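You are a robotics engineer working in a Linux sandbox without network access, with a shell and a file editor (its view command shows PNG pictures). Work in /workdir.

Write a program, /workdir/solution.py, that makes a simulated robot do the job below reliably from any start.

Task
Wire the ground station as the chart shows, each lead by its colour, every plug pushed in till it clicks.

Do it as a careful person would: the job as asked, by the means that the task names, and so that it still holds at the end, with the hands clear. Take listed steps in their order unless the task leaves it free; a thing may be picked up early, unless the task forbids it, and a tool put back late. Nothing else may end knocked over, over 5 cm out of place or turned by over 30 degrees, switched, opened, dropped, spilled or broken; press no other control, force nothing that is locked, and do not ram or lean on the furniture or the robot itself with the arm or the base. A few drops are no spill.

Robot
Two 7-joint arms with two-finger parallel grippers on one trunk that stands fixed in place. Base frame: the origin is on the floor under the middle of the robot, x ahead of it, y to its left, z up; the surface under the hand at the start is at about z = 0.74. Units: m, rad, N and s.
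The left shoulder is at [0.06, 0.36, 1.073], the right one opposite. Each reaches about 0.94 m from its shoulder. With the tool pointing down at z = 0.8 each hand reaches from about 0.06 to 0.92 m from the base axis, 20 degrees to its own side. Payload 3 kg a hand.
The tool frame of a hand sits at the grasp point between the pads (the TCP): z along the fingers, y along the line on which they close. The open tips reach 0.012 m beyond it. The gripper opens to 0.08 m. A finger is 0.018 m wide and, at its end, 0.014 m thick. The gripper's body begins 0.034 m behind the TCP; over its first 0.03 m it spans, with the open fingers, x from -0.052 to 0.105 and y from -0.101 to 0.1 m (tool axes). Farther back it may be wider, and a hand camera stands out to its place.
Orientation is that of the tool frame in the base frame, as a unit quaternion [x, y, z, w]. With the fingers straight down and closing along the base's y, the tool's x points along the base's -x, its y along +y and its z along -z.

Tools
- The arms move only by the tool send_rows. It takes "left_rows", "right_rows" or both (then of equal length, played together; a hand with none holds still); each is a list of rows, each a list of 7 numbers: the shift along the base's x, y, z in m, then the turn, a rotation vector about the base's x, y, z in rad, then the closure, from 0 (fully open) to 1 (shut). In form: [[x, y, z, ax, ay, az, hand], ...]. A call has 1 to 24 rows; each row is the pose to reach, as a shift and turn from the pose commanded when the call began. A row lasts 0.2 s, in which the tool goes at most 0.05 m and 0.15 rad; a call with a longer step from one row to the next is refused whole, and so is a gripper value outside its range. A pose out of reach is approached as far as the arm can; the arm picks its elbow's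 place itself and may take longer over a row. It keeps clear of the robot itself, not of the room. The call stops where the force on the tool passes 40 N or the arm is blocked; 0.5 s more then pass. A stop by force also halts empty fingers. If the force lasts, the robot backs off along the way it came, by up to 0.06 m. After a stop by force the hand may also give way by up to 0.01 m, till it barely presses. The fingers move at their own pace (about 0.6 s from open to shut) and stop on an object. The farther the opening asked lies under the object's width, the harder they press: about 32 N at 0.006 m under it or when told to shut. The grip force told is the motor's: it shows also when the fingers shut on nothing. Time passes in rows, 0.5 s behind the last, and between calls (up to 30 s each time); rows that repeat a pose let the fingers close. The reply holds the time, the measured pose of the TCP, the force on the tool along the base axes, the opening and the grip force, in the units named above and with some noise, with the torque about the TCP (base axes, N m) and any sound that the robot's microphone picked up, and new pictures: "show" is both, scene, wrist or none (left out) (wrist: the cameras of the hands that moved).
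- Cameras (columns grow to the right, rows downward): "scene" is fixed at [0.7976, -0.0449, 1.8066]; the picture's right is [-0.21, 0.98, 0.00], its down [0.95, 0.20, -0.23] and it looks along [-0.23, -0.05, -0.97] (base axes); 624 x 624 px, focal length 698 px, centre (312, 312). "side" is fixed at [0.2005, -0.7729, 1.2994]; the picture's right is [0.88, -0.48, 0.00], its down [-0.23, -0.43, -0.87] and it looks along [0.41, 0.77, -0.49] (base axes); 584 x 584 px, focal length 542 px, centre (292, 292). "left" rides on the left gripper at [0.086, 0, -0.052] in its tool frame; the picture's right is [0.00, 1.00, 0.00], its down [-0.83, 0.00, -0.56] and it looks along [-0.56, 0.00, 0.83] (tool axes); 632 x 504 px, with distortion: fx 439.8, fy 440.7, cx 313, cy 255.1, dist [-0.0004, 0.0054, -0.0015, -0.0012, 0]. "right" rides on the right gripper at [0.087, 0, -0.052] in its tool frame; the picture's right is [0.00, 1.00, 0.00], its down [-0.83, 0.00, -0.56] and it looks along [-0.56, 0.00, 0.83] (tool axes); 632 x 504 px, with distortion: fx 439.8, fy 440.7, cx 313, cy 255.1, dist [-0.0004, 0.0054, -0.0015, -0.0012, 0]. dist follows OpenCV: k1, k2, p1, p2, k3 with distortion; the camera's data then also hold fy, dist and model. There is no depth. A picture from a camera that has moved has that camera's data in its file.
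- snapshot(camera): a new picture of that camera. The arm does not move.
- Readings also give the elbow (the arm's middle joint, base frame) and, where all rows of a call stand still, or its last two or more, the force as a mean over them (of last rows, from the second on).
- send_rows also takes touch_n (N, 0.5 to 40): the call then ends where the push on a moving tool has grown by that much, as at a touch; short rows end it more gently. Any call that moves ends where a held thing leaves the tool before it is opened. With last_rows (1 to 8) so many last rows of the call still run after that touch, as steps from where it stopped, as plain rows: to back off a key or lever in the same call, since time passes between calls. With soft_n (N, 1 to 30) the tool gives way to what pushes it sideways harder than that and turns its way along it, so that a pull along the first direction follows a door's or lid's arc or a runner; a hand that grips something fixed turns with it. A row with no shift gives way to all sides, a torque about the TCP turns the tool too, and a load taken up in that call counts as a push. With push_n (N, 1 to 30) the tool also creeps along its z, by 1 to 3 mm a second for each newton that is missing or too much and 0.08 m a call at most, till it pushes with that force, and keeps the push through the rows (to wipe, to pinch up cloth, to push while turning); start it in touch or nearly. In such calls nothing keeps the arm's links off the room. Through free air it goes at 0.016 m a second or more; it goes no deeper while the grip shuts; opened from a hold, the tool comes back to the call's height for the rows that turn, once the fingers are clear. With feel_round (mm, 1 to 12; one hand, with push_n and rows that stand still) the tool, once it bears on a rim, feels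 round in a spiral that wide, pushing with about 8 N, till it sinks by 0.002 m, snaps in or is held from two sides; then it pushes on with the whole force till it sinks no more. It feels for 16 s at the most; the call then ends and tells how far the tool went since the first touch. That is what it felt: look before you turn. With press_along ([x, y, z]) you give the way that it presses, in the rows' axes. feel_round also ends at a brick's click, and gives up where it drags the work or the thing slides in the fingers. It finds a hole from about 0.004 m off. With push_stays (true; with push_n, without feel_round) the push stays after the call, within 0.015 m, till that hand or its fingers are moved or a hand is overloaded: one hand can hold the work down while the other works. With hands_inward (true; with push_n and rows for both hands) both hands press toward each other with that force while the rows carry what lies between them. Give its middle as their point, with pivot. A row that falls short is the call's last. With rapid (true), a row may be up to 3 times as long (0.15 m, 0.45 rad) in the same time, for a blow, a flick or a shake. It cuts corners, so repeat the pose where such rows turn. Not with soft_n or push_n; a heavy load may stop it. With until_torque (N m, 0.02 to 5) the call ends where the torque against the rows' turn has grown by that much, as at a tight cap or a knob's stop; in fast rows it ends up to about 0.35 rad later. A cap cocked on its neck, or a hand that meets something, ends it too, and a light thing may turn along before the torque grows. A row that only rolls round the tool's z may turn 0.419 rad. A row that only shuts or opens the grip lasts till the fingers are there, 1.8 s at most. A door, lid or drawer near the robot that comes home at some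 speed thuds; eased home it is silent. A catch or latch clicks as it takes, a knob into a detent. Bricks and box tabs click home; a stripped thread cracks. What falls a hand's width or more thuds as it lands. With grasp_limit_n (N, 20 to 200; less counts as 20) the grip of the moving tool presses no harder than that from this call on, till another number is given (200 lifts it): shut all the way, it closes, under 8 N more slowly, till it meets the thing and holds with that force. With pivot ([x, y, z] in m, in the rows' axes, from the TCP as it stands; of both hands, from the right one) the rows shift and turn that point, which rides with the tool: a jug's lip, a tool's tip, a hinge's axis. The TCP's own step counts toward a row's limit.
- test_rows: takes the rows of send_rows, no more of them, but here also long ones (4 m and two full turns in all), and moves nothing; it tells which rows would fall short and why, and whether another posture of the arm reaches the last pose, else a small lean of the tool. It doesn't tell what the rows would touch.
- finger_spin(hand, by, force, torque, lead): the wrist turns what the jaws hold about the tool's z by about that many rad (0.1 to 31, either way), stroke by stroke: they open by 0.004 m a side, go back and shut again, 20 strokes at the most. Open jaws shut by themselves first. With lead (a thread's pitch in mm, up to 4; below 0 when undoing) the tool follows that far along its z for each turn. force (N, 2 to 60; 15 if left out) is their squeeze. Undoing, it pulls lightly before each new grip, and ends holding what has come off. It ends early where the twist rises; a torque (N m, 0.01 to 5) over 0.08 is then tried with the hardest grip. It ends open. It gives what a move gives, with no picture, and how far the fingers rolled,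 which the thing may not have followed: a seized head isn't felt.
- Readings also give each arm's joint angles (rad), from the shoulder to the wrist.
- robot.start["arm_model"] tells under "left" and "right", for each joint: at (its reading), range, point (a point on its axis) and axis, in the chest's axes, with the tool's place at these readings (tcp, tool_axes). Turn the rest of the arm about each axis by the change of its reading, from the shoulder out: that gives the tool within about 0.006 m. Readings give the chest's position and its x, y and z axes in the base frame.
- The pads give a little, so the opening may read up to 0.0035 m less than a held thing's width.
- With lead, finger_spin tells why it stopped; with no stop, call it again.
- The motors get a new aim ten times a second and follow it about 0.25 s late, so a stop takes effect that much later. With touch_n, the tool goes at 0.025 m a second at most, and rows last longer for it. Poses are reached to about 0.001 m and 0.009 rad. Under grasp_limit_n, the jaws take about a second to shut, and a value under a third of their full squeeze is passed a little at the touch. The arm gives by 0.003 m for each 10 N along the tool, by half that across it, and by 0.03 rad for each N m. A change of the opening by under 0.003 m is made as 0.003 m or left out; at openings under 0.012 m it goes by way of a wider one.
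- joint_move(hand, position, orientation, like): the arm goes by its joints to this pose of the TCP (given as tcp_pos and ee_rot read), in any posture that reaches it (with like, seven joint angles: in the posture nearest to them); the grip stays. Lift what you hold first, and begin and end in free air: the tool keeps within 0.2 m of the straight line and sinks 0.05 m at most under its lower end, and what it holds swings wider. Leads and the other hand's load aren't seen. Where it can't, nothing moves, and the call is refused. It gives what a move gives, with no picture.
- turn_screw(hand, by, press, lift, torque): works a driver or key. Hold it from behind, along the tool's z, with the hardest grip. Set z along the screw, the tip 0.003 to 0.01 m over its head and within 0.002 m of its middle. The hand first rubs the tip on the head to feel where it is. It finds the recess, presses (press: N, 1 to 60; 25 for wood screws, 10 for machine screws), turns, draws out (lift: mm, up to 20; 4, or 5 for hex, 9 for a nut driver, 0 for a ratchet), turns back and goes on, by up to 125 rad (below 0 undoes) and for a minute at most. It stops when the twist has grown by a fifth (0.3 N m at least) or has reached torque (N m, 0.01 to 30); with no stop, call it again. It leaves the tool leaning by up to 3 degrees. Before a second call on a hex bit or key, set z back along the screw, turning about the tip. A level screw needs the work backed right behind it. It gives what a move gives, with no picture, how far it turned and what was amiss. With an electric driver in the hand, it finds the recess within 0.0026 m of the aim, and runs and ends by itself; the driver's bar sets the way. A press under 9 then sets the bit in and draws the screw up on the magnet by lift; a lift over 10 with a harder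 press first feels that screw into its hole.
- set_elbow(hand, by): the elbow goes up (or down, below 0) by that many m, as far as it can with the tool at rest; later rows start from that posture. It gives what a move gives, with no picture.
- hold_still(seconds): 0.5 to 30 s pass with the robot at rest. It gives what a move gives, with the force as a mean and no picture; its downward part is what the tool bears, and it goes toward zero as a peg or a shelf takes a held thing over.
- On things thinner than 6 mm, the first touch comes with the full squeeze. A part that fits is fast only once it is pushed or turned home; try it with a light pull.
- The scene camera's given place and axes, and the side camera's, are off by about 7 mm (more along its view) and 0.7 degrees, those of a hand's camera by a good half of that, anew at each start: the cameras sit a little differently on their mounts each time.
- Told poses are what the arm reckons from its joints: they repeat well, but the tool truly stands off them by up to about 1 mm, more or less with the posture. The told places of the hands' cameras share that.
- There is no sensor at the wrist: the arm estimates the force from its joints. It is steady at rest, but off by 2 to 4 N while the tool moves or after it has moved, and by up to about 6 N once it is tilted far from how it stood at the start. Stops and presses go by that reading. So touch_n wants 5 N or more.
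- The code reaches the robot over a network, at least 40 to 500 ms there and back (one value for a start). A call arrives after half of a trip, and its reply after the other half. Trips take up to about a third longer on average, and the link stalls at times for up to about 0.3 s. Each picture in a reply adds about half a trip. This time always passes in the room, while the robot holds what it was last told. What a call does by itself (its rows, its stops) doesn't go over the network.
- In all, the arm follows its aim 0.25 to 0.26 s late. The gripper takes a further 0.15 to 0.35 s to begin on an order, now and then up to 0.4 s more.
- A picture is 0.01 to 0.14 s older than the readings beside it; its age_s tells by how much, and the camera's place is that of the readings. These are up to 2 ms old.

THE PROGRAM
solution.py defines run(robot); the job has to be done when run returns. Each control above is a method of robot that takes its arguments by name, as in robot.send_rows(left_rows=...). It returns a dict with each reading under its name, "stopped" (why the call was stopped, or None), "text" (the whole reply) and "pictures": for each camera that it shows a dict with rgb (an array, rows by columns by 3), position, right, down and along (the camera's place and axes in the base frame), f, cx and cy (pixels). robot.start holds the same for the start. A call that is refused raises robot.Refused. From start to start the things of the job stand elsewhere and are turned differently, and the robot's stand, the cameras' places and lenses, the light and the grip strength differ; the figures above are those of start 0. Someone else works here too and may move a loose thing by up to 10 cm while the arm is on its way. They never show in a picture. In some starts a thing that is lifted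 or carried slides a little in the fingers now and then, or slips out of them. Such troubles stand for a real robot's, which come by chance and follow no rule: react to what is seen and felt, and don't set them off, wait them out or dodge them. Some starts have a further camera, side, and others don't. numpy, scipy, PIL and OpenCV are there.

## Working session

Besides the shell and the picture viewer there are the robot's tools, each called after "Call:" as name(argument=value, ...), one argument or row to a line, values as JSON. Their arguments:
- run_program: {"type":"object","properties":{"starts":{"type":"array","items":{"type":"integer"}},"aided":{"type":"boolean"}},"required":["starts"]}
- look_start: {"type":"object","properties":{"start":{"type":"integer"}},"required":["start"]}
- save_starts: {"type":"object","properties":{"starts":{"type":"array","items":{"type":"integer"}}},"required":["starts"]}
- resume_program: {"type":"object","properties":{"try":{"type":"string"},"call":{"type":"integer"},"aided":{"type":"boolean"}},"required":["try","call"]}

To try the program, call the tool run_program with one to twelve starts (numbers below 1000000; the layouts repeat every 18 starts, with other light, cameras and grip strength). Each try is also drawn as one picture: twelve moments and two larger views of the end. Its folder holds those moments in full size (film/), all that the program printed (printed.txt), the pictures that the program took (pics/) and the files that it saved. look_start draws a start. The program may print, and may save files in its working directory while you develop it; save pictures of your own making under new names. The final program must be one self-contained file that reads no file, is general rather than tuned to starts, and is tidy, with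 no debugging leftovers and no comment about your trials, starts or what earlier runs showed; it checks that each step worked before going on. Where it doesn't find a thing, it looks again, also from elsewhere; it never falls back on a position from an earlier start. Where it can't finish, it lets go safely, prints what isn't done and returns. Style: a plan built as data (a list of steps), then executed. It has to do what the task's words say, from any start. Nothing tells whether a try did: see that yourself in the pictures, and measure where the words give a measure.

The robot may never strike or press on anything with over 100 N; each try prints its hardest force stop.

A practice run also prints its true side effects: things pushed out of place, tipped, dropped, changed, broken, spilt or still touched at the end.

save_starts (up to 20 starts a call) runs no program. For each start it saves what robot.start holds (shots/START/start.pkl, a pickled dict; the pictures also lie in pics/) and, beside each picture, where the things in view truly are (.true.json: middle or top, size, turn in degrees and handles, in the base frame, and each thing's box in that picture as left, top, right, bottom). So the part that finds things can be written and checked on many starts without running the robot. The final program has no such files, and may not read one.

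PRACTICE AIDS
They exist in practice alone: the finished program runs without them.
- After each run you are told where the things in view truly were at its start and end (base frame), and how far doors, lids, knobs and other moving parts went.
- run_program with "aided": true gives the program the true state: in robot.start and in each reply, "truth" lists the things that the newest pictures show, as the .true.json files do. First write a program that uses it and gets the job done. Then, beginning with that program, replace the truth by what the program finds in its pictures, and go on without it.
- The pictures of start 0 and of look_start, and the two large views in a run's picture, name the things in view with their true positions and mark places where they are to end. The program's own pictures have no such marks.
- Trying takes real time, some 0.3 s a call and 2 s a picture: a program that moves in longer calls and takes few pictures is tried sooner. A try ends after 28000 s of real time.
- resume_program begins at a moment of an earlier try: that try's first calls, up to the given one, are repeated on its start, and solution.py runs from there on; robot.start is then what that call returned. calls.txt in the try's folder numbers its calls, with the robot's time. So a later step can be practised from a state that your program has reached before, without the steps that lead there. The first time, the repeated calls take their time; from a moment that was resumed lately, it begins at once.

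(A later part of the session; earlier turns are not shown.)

Call:
run_program(
  starts=[131,127,114,119,123,110],
)

```text
start 131: the program ran to its end; ended at 1041 s after 376 calls; force stops 0; side effects: none; picture: runs/018_start131/film.png
truly, at the start (base frame, m): yellow lead middle [0.594, 0.242, 0.746]; yellow plug middle [0.718, 0.173, 0.746], turned -143.0 degrees; yellow plug middle [0.635, 0.109, 0.747], turned -133.0 degrees; green lead middle [0.44, -0.338, 0.742]; green plug middle [0.545, -0.251, 0.746], turned -70.0 degrees; green plug middle [0.576, -0.336, 0.746], turned -70.0 degrees; white lead middle [0.522, -0.13, 0.743]; white plug middle [0.655, -0.091, 0.746], turned -93.0 degrees; white plug middle [0.651, -0.181, 0.746], turned -93.0 degrees; red lead middle [0.554, 0.269, 0.743]; red plug middle [0.648, 0.368, 0.746], turned -63.0 degrees; red plug middle [0.69, 0.288, 0.746], turned -64.0 degrees; blue lead middle [0.573, 0.111, 0.743]; blue plug middle [0.705, 0.103, 0.746], turned -123.0 degrees; blue plug middle [0.676, 0.016, 0.746], turned -116.0 degrees
truly, at the end (base frame, m): yellow lead middle [0.6, 0.179, 0.758]; yellow plug middle [0.728, 0.219, 0.782], turned -90.0 degrees; yellow plug middle [0.728, 0.147, 0.782], turned -90.0 degrees; green lead middle [0.603, 0.012, 0.759]; green plug middle [0.726, 0.095, 0.782], turned -90.0 degrees; green plug middle [0.726, -0.077, 0.782], turned -90.0 degrees; white lead middle [0.611, -0.078, 0.76]; white plug middle [0.728, 0.043, 0.782], turned -90.0 degrees; white plug middle [0.728, -0.202, 0.782], turned -90.0 degrees; red lead middle [0.619, 0.123, 0.765]; red plug middle [0.726, 0.271, 0.782], turned -90.0 degrees; red plug middle [0.726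, -0.025, 0.782], turned -90.0 degrees; blue lead middle [0.6, -0.182, 0.761]; blue plug middle [0.726, -0.129, 0.783], turned -90.0 degrees; blue plug middle [0.726, -0.254, 0.782], turned -90.0 degrees
real 815s cpu 66s; All plugs are in. | robot 1041.0

start 127: the program ran to its end; ended at 831 s after 312 calls; force stops 0; side effects: none; picture: runs/018_start127/film.png
truly, at the start (base frame, m): yellow lead middle [0.461, 0.284, 0.743]; yellow plug middle [0.605, 0.278, 0.746], turned -110.0 degrees; yellow plug middle [0.562, 0.198, 0.746], turned -106.0 degrees; green lead middle [0.482, -0.21, 0.743]; green plug middle [0.615, -0.179, 0.746], turned -96.0 degrees; green plug middle [0.606, -0.269, 0.746], turned -96.0 degrees; white lead middle [0.396, -0.023, 0.744]; white plug middle [0.532, -0.002, 0.747], turned -99.0 degrees; white plug middle [0.519, -0.087, 0.746], turned -104.0 degrees; red lead middle [0.436, 0.339, 0.744]; red plug middle [0.553, 0.408, 0.746], turned -78.0 degrees; red plug middle [0.572, 0.32, 0.747], turned -78.0 degrees; blue lead middle [0.476, -0.034, 0.743]; blue plug middle [0.59, 0.041, 0.746], turned -76.0 degrees; blue plug middle [0.612, -0.047, 0.746], turned -76.0 degrees; wiring chart middle [0.904, 0.11, 0.873], turned -86.0 degrees
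truly, at the end (base frame, m): yellow lead middle [0.5, 0.297, 0.759]; yellow plug middle [0.628, 0.319, 0.782], turned -90.0 degrees; yellow plug middle [0.628, 0.247, 0.782], turned -90.0 degrees; green lead middle [0.502, 0.112, 0.761]; green plug middle [0.626, 0.195, 0.782], turned -90.0 degrees; green plug middle [0.626, 0.023, 0.783], turned -90.0 degrees; white lead middle [0.511, 0.019, 0.76]; white plug middle [0.628, 0.143, 0.782], turned -90.0 degrees; white plug middle [0.628, -0.102, 0.782], turned -90.0 degrees; red lead middle [0.519, 0.223, 0.764]; red plug middle [0.626, 0.371, 0.782], turned -90.0 degrees; red plug middle [0.626, 0.075, 0.782], turned -90.0 degrees; blue lead middle [0.503, -0.106, 0.76]; blue plug middle [0.626, -0.029, 0.782], turned -90.0 degrees; blue plug middle [0.626, -0.154, 0.782], turned -90.0 degrees
real 643s cpu 53s; All plugs are in. | robot 830.5

start 114: the program ran to its end; ended at 1245 s after 412 calls; force stops 0; side effects: none; picture: runs/018_start114/film.png
truly, at the start (base frame, m): yellow lead middle [0.459, 0.184, 0.743]; yellow plug middle [0.593, 0.147, 0.746], turned -124.0 degrees; yellow plug middle [0.542, 0.073, 0.746], turned -124.0 degrees; green lead middle [0.559, -0.442, 0.743]; green plug middle [0.686, -0.39, 0.746], turned -87.0 degrees; green plug middle [0.691, -0.48, 0.746], turned -87.0 degrees; white lead middle [0.432, -0.232, 0.743]; white plug middle [0.565, -0.193, 0.746], turned -92.0 degrees; white plug middle [0.561, -0.282, 0.746], turned -92.0 degrees; red lead middle [0.475, 0.343, 0.743]; red plug middle [0.607, 0.309, 0.746], turned -124.0 degrees; red plug middle [0.557, 0.234, 0.746], turned -124.0 degrees; blue lead middle [0.385, -0.075,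 0.743]; blue plug middle [0.505, -0.009, 0.746], turned -81.0 degrees; blue plug middle [0.52, -0.098, 0.746], turned -81.0 degrees; wiring chart middle [0.867, 0.067, 0.873], turned -87.0 degrees
truly, at the end (base frame, m): yellow lead middle [0.5, 0.126, 0.758]; yellow plug middle [0.628, 0.169, 0.782], turned -90.0 degrees; yellow plug middle [0.628, 0.097, 0.782], turned -90.0 degrees; green lead middle [0.503, -0.038, 0.759]; green plug middle [0.626, 0.045, 0.782], turned -90.0 degrees; green plug middle [0.626, -0.127, 0.782], turned -90.0 degrees; white lead middle [0.519, -0.151, 0.76]; white plug middle [0.628, -0.007, 0.782], turned -90.0 degrees; white plug middle [0.628, -0.252, 0.782], turned -90.0 degrees; red lead middle [0.519, 0.074, 0.764]; red plug middle [0.626, 0.221, 0.782], turned -90.0 degrees; red plug middle [0.626, -0.075, 0.782], turned -90.0 degrees; blue lead middle [0.553, -0.197, 0.762]; blue plug middle [0.626, -0.179, 0.782], turned -90.0 degrees; blue plug middle [0.626, -0.304, 0.782], turned -90.0 degrees
real 926s cpu 73s; All plugs are in. | robot 1245.3

start 119: the program ran to its end; ended at 1016 s after 335 calls; force stops 0; side effects: none; picture: runs/018_start119/film.png
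truly, at the start (base frame, m): yellow lead middle [0.34, 0.217, 0.743]; yellow plug middle [0.473, 0.179, 0.746], turned -124.0 degrees; yellow plug middle [0.422, 0.105, 0.746], turned -124.0 degrees; green lead middle [0.419, -0.347, 0.744]; green plug middle [0.553, -0.316, 0.746], turned -91.0 degrees; green plug middle [0.541, -0.406, 0.746], turned -98.0 degrees; white lead middle [0.429, -0.249, 0.743]; white plug middle [0.555, -0.193, 0.746], turned -84.0 degrees; white plug middle [0.564, -0.282, 0.746], turned -85.0 degrees; red lead middle [0.351, 0.301, 0.743]; red plug middle [0.466, 0.376, 0.746], turned -76.0 degrees; red plug middle [0.488, 0.289, 0.746], turned -77.0 degrees; blue lead middle [0.394, -0.13, 0.743]; blue plug middle [0.492, -0.035, 0.746], turned -65.0 degrees; blue plug middle [0.53, -0.117, 0.746], turned -65.0 degrees; wiring chart middle [0.84, 0.011, 0.873], turned -94.0 degrees
truly, at the end (base frame, m): yellow lead middle [0.449, 0.176, 0.759]; yellow plug middle [0.578, 0.219, 0.782], turned -90.0 degrees; yellow plug middle [0.578, 0.147, 0.782], turned -90.0 degrees; green lead middle [0.452, 0.012, 0.76]; green plug middle [0.576, 0.095, 0.782], turned -90.0 degrees; green plug middle [0.576, -0.077, 0.782], turned -90.0 degrees; white lead middle [0.464, -0.097, 0.762]; white plug middle [0.578, 0.043, 0.782], turned -90.0 degrees; white plug middle [0.578, -0.202, 0.782], turned -90.0 degrees; red lead middle [0.469, 0.123, 0.763]; red plug middle [0.576, 0.271, 0.782], turned -90.0 degrees; red plug middle [0.576, -0.025, 0.782], turned -90.0 degrees; blue lead middle [0.456, -0.163, 0.76]; blue plug middle [0.576, -0.129, 0.782], turned -90.0 degrees; blue plug middle [0.576, -0.254, 0.782], turned -90.0 degrees
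real 723s cpu 51s; All plugs are in. | robot 1015.5

start 123: the program ran to its end; ended at 1024 s after 353 calls; force stops 0; side effects: none; picture: runs/018_start123/film.png
truly, at the start (base frame, m): yellow lead middle [0.457, 0.208, 0.743]; yellow plug middle [0.594, 0.226, 0.746], turned -101.0 degrees; yellow plug middle [0.577, 0.138, 0.746], turned -101.0 degrees; green lead middle [0.381, -0.335, 0.743]; green plug middle [0.48, -0.241, 0.746], turned -66.0 degrees; green plug middle [0.517, -0.323, 0.746], turned -66.0 degrees; white lead middle [0.443, -0.025, 0.743]; white plug middle [0.58, 0.004, 0.746], turned -97.0 degrees; white plug middle [0.567, -0.085, 0.746], turned -97.0 degrees; red lead middle [0.579, 0.351, 0.743]; red plug middle [0.676, 0.432, 0.746], turned -59.0 degrees; red plug middle [0.722, 0.355, 0.746], turned -59.0 degrees; blue lead middle [0.43, 0.006, 0.743]; blue plug middle [0.559, 0.048, 0.746], turned -92.0 degrees; blue plug middle [0.56, -0.042, 0.746], turned -93.0 degrees; wiring chart middle [0.872, 0.074, 0.873], turned -93.0 degrees
truly, at the end (base frame, m): yellow lead middle [0.5, 0.195, 0.759]; yellow plug middle [0.628, 0.219, 0.782], turned -90.0 degrees; yellow plug middle [0.628, 0.147, 0.782], turned -90.0 degrees; green lead middle [0.503, 0.012, 0.759]; green plug middle [0.626, 0.095, 0.782], turned -90.0 degrees; green plug middle [0.626, -0.077, 0.782], turned -90.0 degrees; white lead middle [0.515, -0.098, 0.759]; white plug middle [0.628, 0.043, 0.782], turned -90.0 degrees; white plug middle [0.628, -0.202, 0.782], turned -90.0 degrees; red lead middle [0.521, 0.132, 0.766]; red plug middle [0.626, 0.271, 0.782], turned -90.0 degrees; red plug middle [0.626, -0.025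, 0.782], turned -90.0 degrees; blue lead middle [0.507, -0.16, 0.761]; blue plug middle [0.626, -0.129, 0.782], turned -90.0 degrees; blue plug middle [0.626, -0.254, 0.782], turned -90.0 degrees
real 766s cpu 72s; All plugs are in. | robot 1024.2

start 110: the program ran to its end; ended at 1008 s after 363 calls; force stops 0; side effects: none; picture: runs/018_start110/film.png
truly, at the start (base frame, m): yellow lead middle [0.352, 0.229, 0.743]; yellow plug middle [0.492, 0.191, 0.746], turned -125.0 degrees; yellow plug middle [0.419, 0.108, 0.747], turned -129.0 degrees; green lead middle [0.335, -0.267, 0.743]; green plug middle [0.433, -0.172, 0.746], turned -65.0 degrees; green plug middle [0.471, -0.254, 0.746], turned -65.0 degrees; white lead middle [0.429, -0.119, 0.745]; white plug middle [0.561, -0.083, 0.746], turned -95.0 degrees; white plug middle [0.553, -0.173, 0.746], turned -95.0 degrees; red lead middle [0.409, 0.359, 0.743]; red plug middle [0.542, 0.327, 0.746], turned -123.0 degrees; red plug middle [0.493, 0.251, 0.746], turned -123.0 degrees; blue lead middle [0.424, 0.096, 0.743]; blue plug middle [0.56, 0.088, 0.746], turned -114.0 degrees; blue plug middle [0.525, 0.005, 0.746], turned -113.0 degrees
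truly, at the end (base frame, m): yellow lead middle [0.451, 0.168, 0.759]; yellow plug middle [0.578, 0.219, 0.782], turned -90.0 degrees; yellow plug middle [0.578, 0.147, 0.782], turned -90.0 degrees; green lead middle [0.453, 0.012, 0.759]; green plug middle [0.576, 0.095, 0.782], turned -90.0 degrees; green plug middle [0.576, -0.077, 0.782], turned -90.0 degrees; white lead middle [0.462, -0.083, 0.761]; white plug middle [0.578, 0.043, 0.782], turned -90.0 degrees; white plug middle [0.578, -0.202, 0.782], turned -90.0 degrees; red lead middle [0.469, 0.123, 0.765]; red plug middle [0.576, 0.271, 0.782], turned -90.0 degrees; red plug middle [0.576, -0.025, 0.782], turned -90.0 degrees; blue lead middle [0.45, -0.183, 0.76]; blue plug middle [0.576, -0.129, 0.782], turned -90.0 degrees; blue plug middle [0.576, -0.254, 0.782], turned -90.0 degrees
real 846s cpu 58s; All plugs are in. | robot 1008.0
```

```bash
cd /workdir && ls && ls src && wc -l src/*.py && python3 tr.py '018_start*' | head -150
```

```text
all18.py
build.sh
cal.pkl
core.py
ed.py
exb.py
explore_base.py
geo.pkl
geo.py
geo2.py
held.pkl
jumps.py
lay.pkl
lay18.pkl
loops.pkl
m2.py
m3.py
m4.py
m5.py
m6.py
mont.py
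pics
runs
scan.py
shots
solution.py
src
src_v1
src_v2
src_v3
src_v4
src_v5
src_v6
src_v7
start0
t1.py
t10.py
t11.py
t12.py
t2.py
t3.py
t4.py
t5.py
t6.py
t7.py
t8.py
t9.py
tl.py
tmp_main.py
top.py
tr.py
v
vz.py
a_base.py
b_view.py
c_station.py
d_chart.py
dev.py
e_leads.py
exp_latch.py
exp_survey.py
f_raised.py
g_grips.py
h_order.py
inject.py
m_arms.py
p_job.py
z_main.py
  109 src/a_base.py
  107 src/b_view.py
  159 src/c_station.py
   67 src/d_chart.py
   84 src/dev.py
  240 src/e_leads.py
   47 src/exp_latch.py
   16 src/exp_survey.py
   67 src/f_raised.py
  128 src/g_grips.py
  224 src/h_order.py
   38 src/inject.py
  120 src/m_arms.py
  436 src/p_job.py
   56 src/z_main.py
 1898 total
== 018_start110
  ok: d0r d5r 1y 2y d8w d4wt d7bt d9b 4w 8w d6g d3g 9b 7b 3g 6g 5r 0r p p p p p p p p p p
  INSPECT 0:0.5 1:1.2 2:0.9 5:0. 6:0.4 7:0.1 3:-0.1 4:0.1 8:0.1 9:0.2
    363 All plugs are in.
== 018_start114
  ok: d7b d4w d8w 9b 7b d1y 1y 2y d4wt 4w
    145 WIRE #8white
    147 choose_grip -> (G(1 R [-106 -213 14 3° 3°] off7 D crowded side))
    153 held [ 0 -0 0 0 0] 0.074
    155 < r row4 sank None
    156 held [ 0 -0 0 0 0] 0.074
    158 < r row4 sank None
    159 held [ 0 -0 0 0 0] 0.074
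    161 < r row4 sank None
    162 push_home -> False
    162 free_spot -> [-188 -210 14 0° 3°]
    166 put_back -> None
    170 choose_grip -> (G(0 R [-179 -215 14 -10° 3°] off2 D))
    176 held [-0 -0 1 -0 -0] 0.082
    181 push_home -> True
  ok: d6g d3gt 3g 6g d0r d5r 0r 5r p p p p p p p p p p
  INSPECT 0:0.4 1:1.2 2:1.1 5:0.4 6:0.6 7:0.4 3:-0.2 4:-0.2 8:-0. 9:0.1
    412 All plugs are in.
== 018_start119
  ok: 1y 2y d9b d6g d3gt d8wt d4wt 4w 8w 9b 7b 3g 6g d0r 5r 0r p p p p p p p p p p
  INSPECT 0:0. 1:1.2 2:1.1 5:-0.1 6:0.4 7:0.2 3:0.5 4:0.3 8:-0.1 9:0.2
    335 All plugs are in.
== 018_start123
  ok: d7b d7b d6g d3g 8w 4w 9b 7b 1y 2y 3g 6g d0r d5rt 5r 0r p p p p p p p p p p
  INSPECT 0:-0. 1:0.8 2:0.7 5:1.1 6:-0.1 7:-0.1 3:0.4 4:0.5 8:0.3 9:0.6
    353 All plugs are in.
== 018_start127
  ok: d6g d3gt 4w 8wc d9bt 9b 7b 0r 5r d1y 1y 2y 3g 6g p p p p p p p p p p
  INSPECT 0:0.5 1:1.3 2:1. 5:0.7 6:0.9 7:0.6 3:0. 4:-0. 8:-0.3 9:-0.1
    312 All plugs are in.
== 018_start131
    7 DRAW_BACK [-0 0.19] #1yellow
    9 choose_grip -> (G(5 L [-104 274 13 -52° 3°] off136 shift))
    13 < l row6 touch None
    14 take -> None
    19 choose_grip -> (G(6 L [-147 299 13 -31° 3°] off184 shift))
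    24 free_spot -> [-263 418 13 -31° 3°]
    30 WIRE #2yellow
    32 choose_grip -> (G(2 L [-199 174 19 -68° 11°] off7 D crowded))
    36 < l row2 touch None
    36 take -> None
    41 choose_grip -> (G(3 L [-188 167 18 -66° 3°] off2 D crowded))
    47 held [-1 0 1 -0 -2] 0.112
    51 push_home -> True
  ok: 1y d9b d7btc d7b d6g d3g 9b 7b 4w 8w 3g 6g d0r d5r 5r 0r p p p p p p p p p p
  INSPECT 0:0.9 1:1.7 2:1.5 5:2.1 6:0.8 7:0.6 3:0. 4:0.1 8:0. 9:0.1
    376 All plugs are in.
```

```bash
cd /workdir && cat src/a_base.py src/m_arms.py src/z_main.py
```

```text
"""Wire the ground station as its chart shows.

The hand cameras are calibrated on the fingers and the sockets, the chart is
read, and a list of steps is made from it. Each plug is then found, pulled clear
if it is hemmed in, taken from above, measured in the fingers and pushed home.

Units are m, rad, N and s. A hand pose is (x, y, z, yaw, pitch): at yaw and
pitch 0 the fingers point down, and a pitch above 0 swings them forward.
Station coordinates run into the units (u), to the left (v) and up from the
table (w), from the middle of the row of sockets.
"""
import functools
import itertools
from collections import Counter, namedtuple
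from dataclasses import dataclass

import cv2
import numpy as np
from scipy.optimize import least_squares, minimize
from scipy.spatial import cKDTree, distance_matrix
from scipy.spatial.transform import Rotation

HANDS = ("left", "right")
SIDE = {"left": 1.0, "right": -1.0}
TABLE_Z = 0.74
OPEN = 0.08
UP = np.array([0.0, 0.0, 1.0])
deg = np.radians

# The station: each unit with its colour, its ends in v and its sockets, from left to right.
Unit = namedtuple("Unit", "name colour left right sockets")
Socket = namedtuple("Socket", "name v kind")
UNITS = (
    Unit("RECEIVER", "blue", 0.2915, 0.1780, (("DC IN", 0.2625, "barrel"), ("OUT", 0.2105, "jack"))),
    Unit("RECORDER", "dark", 0.1655, 0.0075,
         (("IN", 0.1385, "jack"), ("DC IN", 0.0865, "barrel"), ("OUT", 0.0345, "jack"))),
    Unit("POWER", "orange", -0.0040, -0.1665,
         (("12 V", -0.0335, "barrel"), ("5 V", -0.0855, "barrel"), ("9 V", -0.1375, "barrel"))),
    Unit("MONITOR", "dark", -0.1795, -0.2935, (("IN", -0.2105, "jack"), ("DC IN", -0.2625, "barrel"))),
)
SOCKETS = tuple(Socket(f"{unit.name} {name}", v, kind) for unit in UNITS for name, v, kind in unit.sockets)
SOCKET_HEIGHT = 0.042
UNIT_HEIGHT, UNIT_DEPTH = 0.078, 0.080
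BOARD_HEIGHT = 0.020
# The part of the table where leads may lie, as (lowest, highest) corners in u and v.
TABLE = np.array([[-0.340, -0.590], [0.120, 0.590]])
# What stands in a hand's way, as (lowest, highest) corners: the board, the units, the aerials and the screen.
STATION_BOXES = np.array([[[-0.002, -0.323, 0.0], [0.120, 0.323, BOARD_HEIGHT]],
                          [[0.0, -0.294, 0.0], [UNIT_DEPTH, 0.292, UNIT_HEIGHT]],
                          [[0.044, 0.188, 0.0], [0.078, 0.282, 0.152]],
                          [[0.052, -0.294, 0.0], [0.085, -0.179, 0.155]]])

# The leads' colours, each with its hue and the span around it in degrees; white is told by its brightness.
HUES = {"red": (358, 14), "yellow": (48, 11), "green": (132, 40), "blue": (226, 26)}
COLOURS = (*HUES, "white")
# A plug, from the middle of its square body: pin ahead, boot and cable behind.
PLUG_HALF_LENGTH, PLUG_HALF_WIDTH, BOOT_END = 0.014, 0.006, -0.024
PIN_LENGTH = {"barrel": 0.010, "jack": 0.014}
CABLE_RADIUS = 0.0019


class Trouble(Exception):
    """Something that a step needs can't be found or done."""


def heading(yaw):
    return np.array([np.cos(yaw), np.sin(yaw), 0.0])


def wrap(angle):
    return (angle + np.pi) % (2 * np.pi) - np.pi


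def tool_axes(yaw, pitch):
    """The tool frame's axes, as columns in the base frame."""
    return Rotation.from_euler("ZY", [yaw, np.pi - pitch]).as_matrix()


def grid(*axes):
    """All points with these coordinates, as rows."""
    return np.stack(np.meshgrid(*axes, indexing="ij"), -1).reshape(-1, len(axes))


def box_skin(low, high, spacing=0.006):
    """Points all over a box's surface."""
    points = grid(*[np.linspace(a, b, int(np.ceil((b - a) / spacing)) + 1) for a, b in zip(low, high)])
    return points[(np.isclose(points, low) | np.isclose(points, high)).any(axis=1)]


@dataclass
class Frame:
    """A level frame: its origin in the base frame and its turn about the vertical."""
    origin: np.ndarray
    yaw: float

    @property
    def axes(self):
        c, s = np.cos(self.yaw), np.sin(self.yaw)
        return np.array([[c, -s, 0.0], [s, c, 0.0], [0.0, 0.0, 1.0]])

    def to_base(self, points):
        return np.asarray(points) @ self.axes.T + self.origin

    def to_local(self, points):
        return (np.asarray(points) - self.origin) @ self.axes

    def pose(self, u, v, w, yaw=0.0, pitch=0.0):
        return np.array([*self.to_base([u, v, w]), self.yaw + yaw, pitch])



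# ---------------------------------------------------------------- arms

class Arms:
    """Moves the two hands along paths of poses and keeps the newest readings."""

    ROW_TIME, ROW_TURN, CALL_ROWS = 0.2, 0.11, 24

    def __init__(self, robot):
        self.robot = robot
        self.reply = robot.start
        self.mount = {hand: np.zeros(6) for hand in HANDS}
        self.closure = {hand: 1 - min(self.opening(hand), OPEN) / OPEN for hand in HANDS}
        self.pose = {hand: np.zeros(5) for hand in HANDS}
        self.aim = {}
        for hand in HANDS:
            self.adopt_reading(hand, 0.0)

    def tcp(self, hand):
        return np.asarray(self.reply[f"{hand}_tcp_pos"], float)

    def axes(self, hand):
        return Rotation.from_quat(self.reply[f"{hand}_ee_rot"]).as_matrix()

    def force(self, hand):
        return np.asarray(self.reply[f"{hand}_force"], float)

    def opening(self, hand):
        return self.reply[f"{hand}_width"]

    def heard_click(self):
        return any(sound in str(self.reply.get("heard")) for sound in ("snap", "click"))

    def view(self, hand):
        if hand not in self.reply.get("pictures", {}):
            self.reply = {**self.reply, "pictures": self.robot.snapshot(camera=hand)["pictures"]}
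        return View(self.reply, hand, self.mount[hand])

    def reading(self, hand, near_yaw):
        """The measured pose, with its yaw in the turn nearest to the one given."""
        axes = self.axes(hand)
        yaw = near_yaw + wrap(np.arctan2(-axes[0, 1], axes[1, 1]) - near_yaw)
        return np.array([*self.tcp(hand), yaw, np.arctan2(axes[:, 2] @ heading(yaw), -axes[2, 2])])

    def adopt_reading(self, hand, near_yaw):
        self.pose[hand] = self.reading(hand, near_yaw)
        self.aim[hand] = self.axes(hand)

    def send(self, poses, **options):
        """Play one call of poses for each hand named; tell why it was stopped, if it was."""
        for hand, path in poses.items():
            options[f"{hand}_rows"] = [
                [*map(float, pose[:3] - self.pose[hand][:3]),
                 *map(float, Rotation.from_matrix(tool_axes(*pose[3:]) @ self.aim[hand].T).as_rotvec()),
                 float(self.closure[hand])] for pose in path]
        self.reply = self.robot.send_rows(**options)
        # Rows count from the commanded pose. Where the hand isn't there, the reading is the better guess of it.
        for hand, path in poses.items():
            goal, axes = path[-1], tool_axes(*path[-1][3:])
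            if (self.reply["stopped"] or np.linalg.norm(self.tcp(hand) - goal[:3]) > 0.0014
                    or Rotation.from_matrix(self.axes(hand) @ axes.T).magnitude() > 0.015):
                self.adopt_reading(hand, (self.pose[hand][3] + goal[3]) / 2)
            else:
                self.pose[hand], self.aim[hand] = goal.copy(), axes
        return self.reply["stopped"]

    def spread(self, hand, waypoints, speed):
        """The poses, one a row, that lead a hand through the waypoints."""
        poses, last = [], self.pose[hand]
        for goal in waypoints:
            change = goal - last
            count = int(np.ceil(max(np.linalg.norm(change[:3]) / (speed * self.ROW_TIME),
                                    np.linalg.norm(change[3:]) / self.ROW_TURN, 1e-6)))
            poses += [last + change * (i + 1) / count for i in range(count)]
            last = goal
        return poses

    def move(self, paths, speed=0.2, look=False, rest=1, **options):
        """Lead each hand named through its waypoints; tell why that was stopped, if it was."""
        poses = {hand: self.spread(hand, waypoints, speed) for hand, waypoints in paths.items()}
        count = max(map(len, poses.values())) + rest
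        poses = {hand: path + [path[-1]] * (count - len(path)) for hand, path in poses.items()}
        for first in range(0, count, self.CALL_ROWS):
            show = {"show": "wrist"} if look and first + self.CALL_ROWS >= count else {}
            stopped = self.send({hand: path[first:first + self.CALL_ROWS] for hand, path in poses.items()},
                                **show, **options)
            for hand, path in poses.items():
                miss = self.pose[hand] - path[:first + self.CALL_ROWS][-1]
                if np.linalg.norm(miss[:3]) > 0.008 or np.linalg.norm(miss[3:]) > 0.03:
                    stopped = stopped or "the hand fell short"
            if stopped:
                return stopped
        return None

    def feel(self, hand, waypoints, limit=10, look=False):
        """Lead a hand slowly through waypoints till it meets that force; tell whether it got through."""
        return not self.move({hand: waypoints}, speed=0.06, look=look, touch_n=limit)

    def unwind(self, hand, pose):
        """Bring an arm that has wound itself up to a pose in free air, in its first posture; tell whether it had."""
        if np.abs(self.reply[f"{hand}_joint angles"])[[2, 4]].max() < 0.9:
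            return False
        try:
            self.reply = self.robot.joint_move(
                hand=hand, position=pose[:3].tolist(), like=list(self.robot.start[f"{hand}_joint angles"]),
                orientation=Rotation.from_matrix(tool_axes(*pose[3:])).as_quat().tolist())
        except self.robot.Refused:
            return False
        self.adopt_reading(hand, pose[3])
        return True

    def set_opening(self, hand, opening):
        """Set the opening that the fingers go to during the next move."""
        self.closure[hand] = 1 - min(opening, OPEN) / OPEN

    def grip(self, hand, opening):
        """Bring the fingers to an opening, with the hand at rest."""
        self.set_opening(hand, opening)
        self.move({hand: [self.pose[hand]]}, rest=2)


# ---------------------------------------------------------------- the plan

Step = namedtuple("Step", "action arguments", defaults=[()])
SETTING_UP = (Step("locate_station"), Step("calibrate_cameras"), Step("study_chart"))
LOOK = Step("survey", (COLOURS,))
MOST_STEPS, MOST_FAILURES = 120, 3


def purpose(step):
    return step.action, step.arguments[:1]


def make_plan(job, failures):
    """The steps that fill every empty socket, from how the leads last lay, with the looks that check the work."""
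    def worth_trying(steps):
        return [step for step in steps if failures[purpose(step)] < MOST_FAILURES]

    groups = []
    for sockets, leads in job.stages():
        groups += [worth_trying(Step("lay_aside", move) for move in moves) for moves in leads]
        groups.append(worth_trying(Step("wire", (socket,)) for socket in sockets))
    presses = worth_trying(Step("press", (socket,)) for socket in SOCKETS if socket in job.filled - job.firm)
    return [*(step for group in groups if group for step in (*group, LOOK)), *presses, Step("inspect")]


def execute(job, step):
    """Carry out a step; tell whether it worked."""
    try:
        getattr(job, step.action)(*step.arguments)
    except (Trouble, job.arms.robot.Refused) as trouble:
        print(f"Step {step.action} failed: {trouble}")
        return False
    return True


def run(robot):
    job, failures = Job(robot), Counter()
    plan = [LOOK] if all(execute(job, step) for step in SETTING_UP) else []
    for _ in range(MOST_STEPS):
        if not plan:
            break
        step = plan.pop(0)
        if not execute(job, step):
            failures[purpose(step)] += 1
            plan = [LOOK] if failures[purpose(step)] <= MOST_FAILURES else []
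        elif step == LOOK:
            # Leads move one another, so the rest of the plan is made anew from each look at the table.
            plan = make_plan(job, failures)
    execute(job, Step("withdraw"))
    for state, sockets in (("Not wired", set(SOCKETS) - job.filled), ("Not surely home", job.filled - job.firm)):
        if sockets:
            print(f"{state}: {', '.join(socket.name for socket in SOCKETS if socket in sockets)}")
    if len(job.firm) == len(SOCKETS):
        print("All plugs are in.")
```

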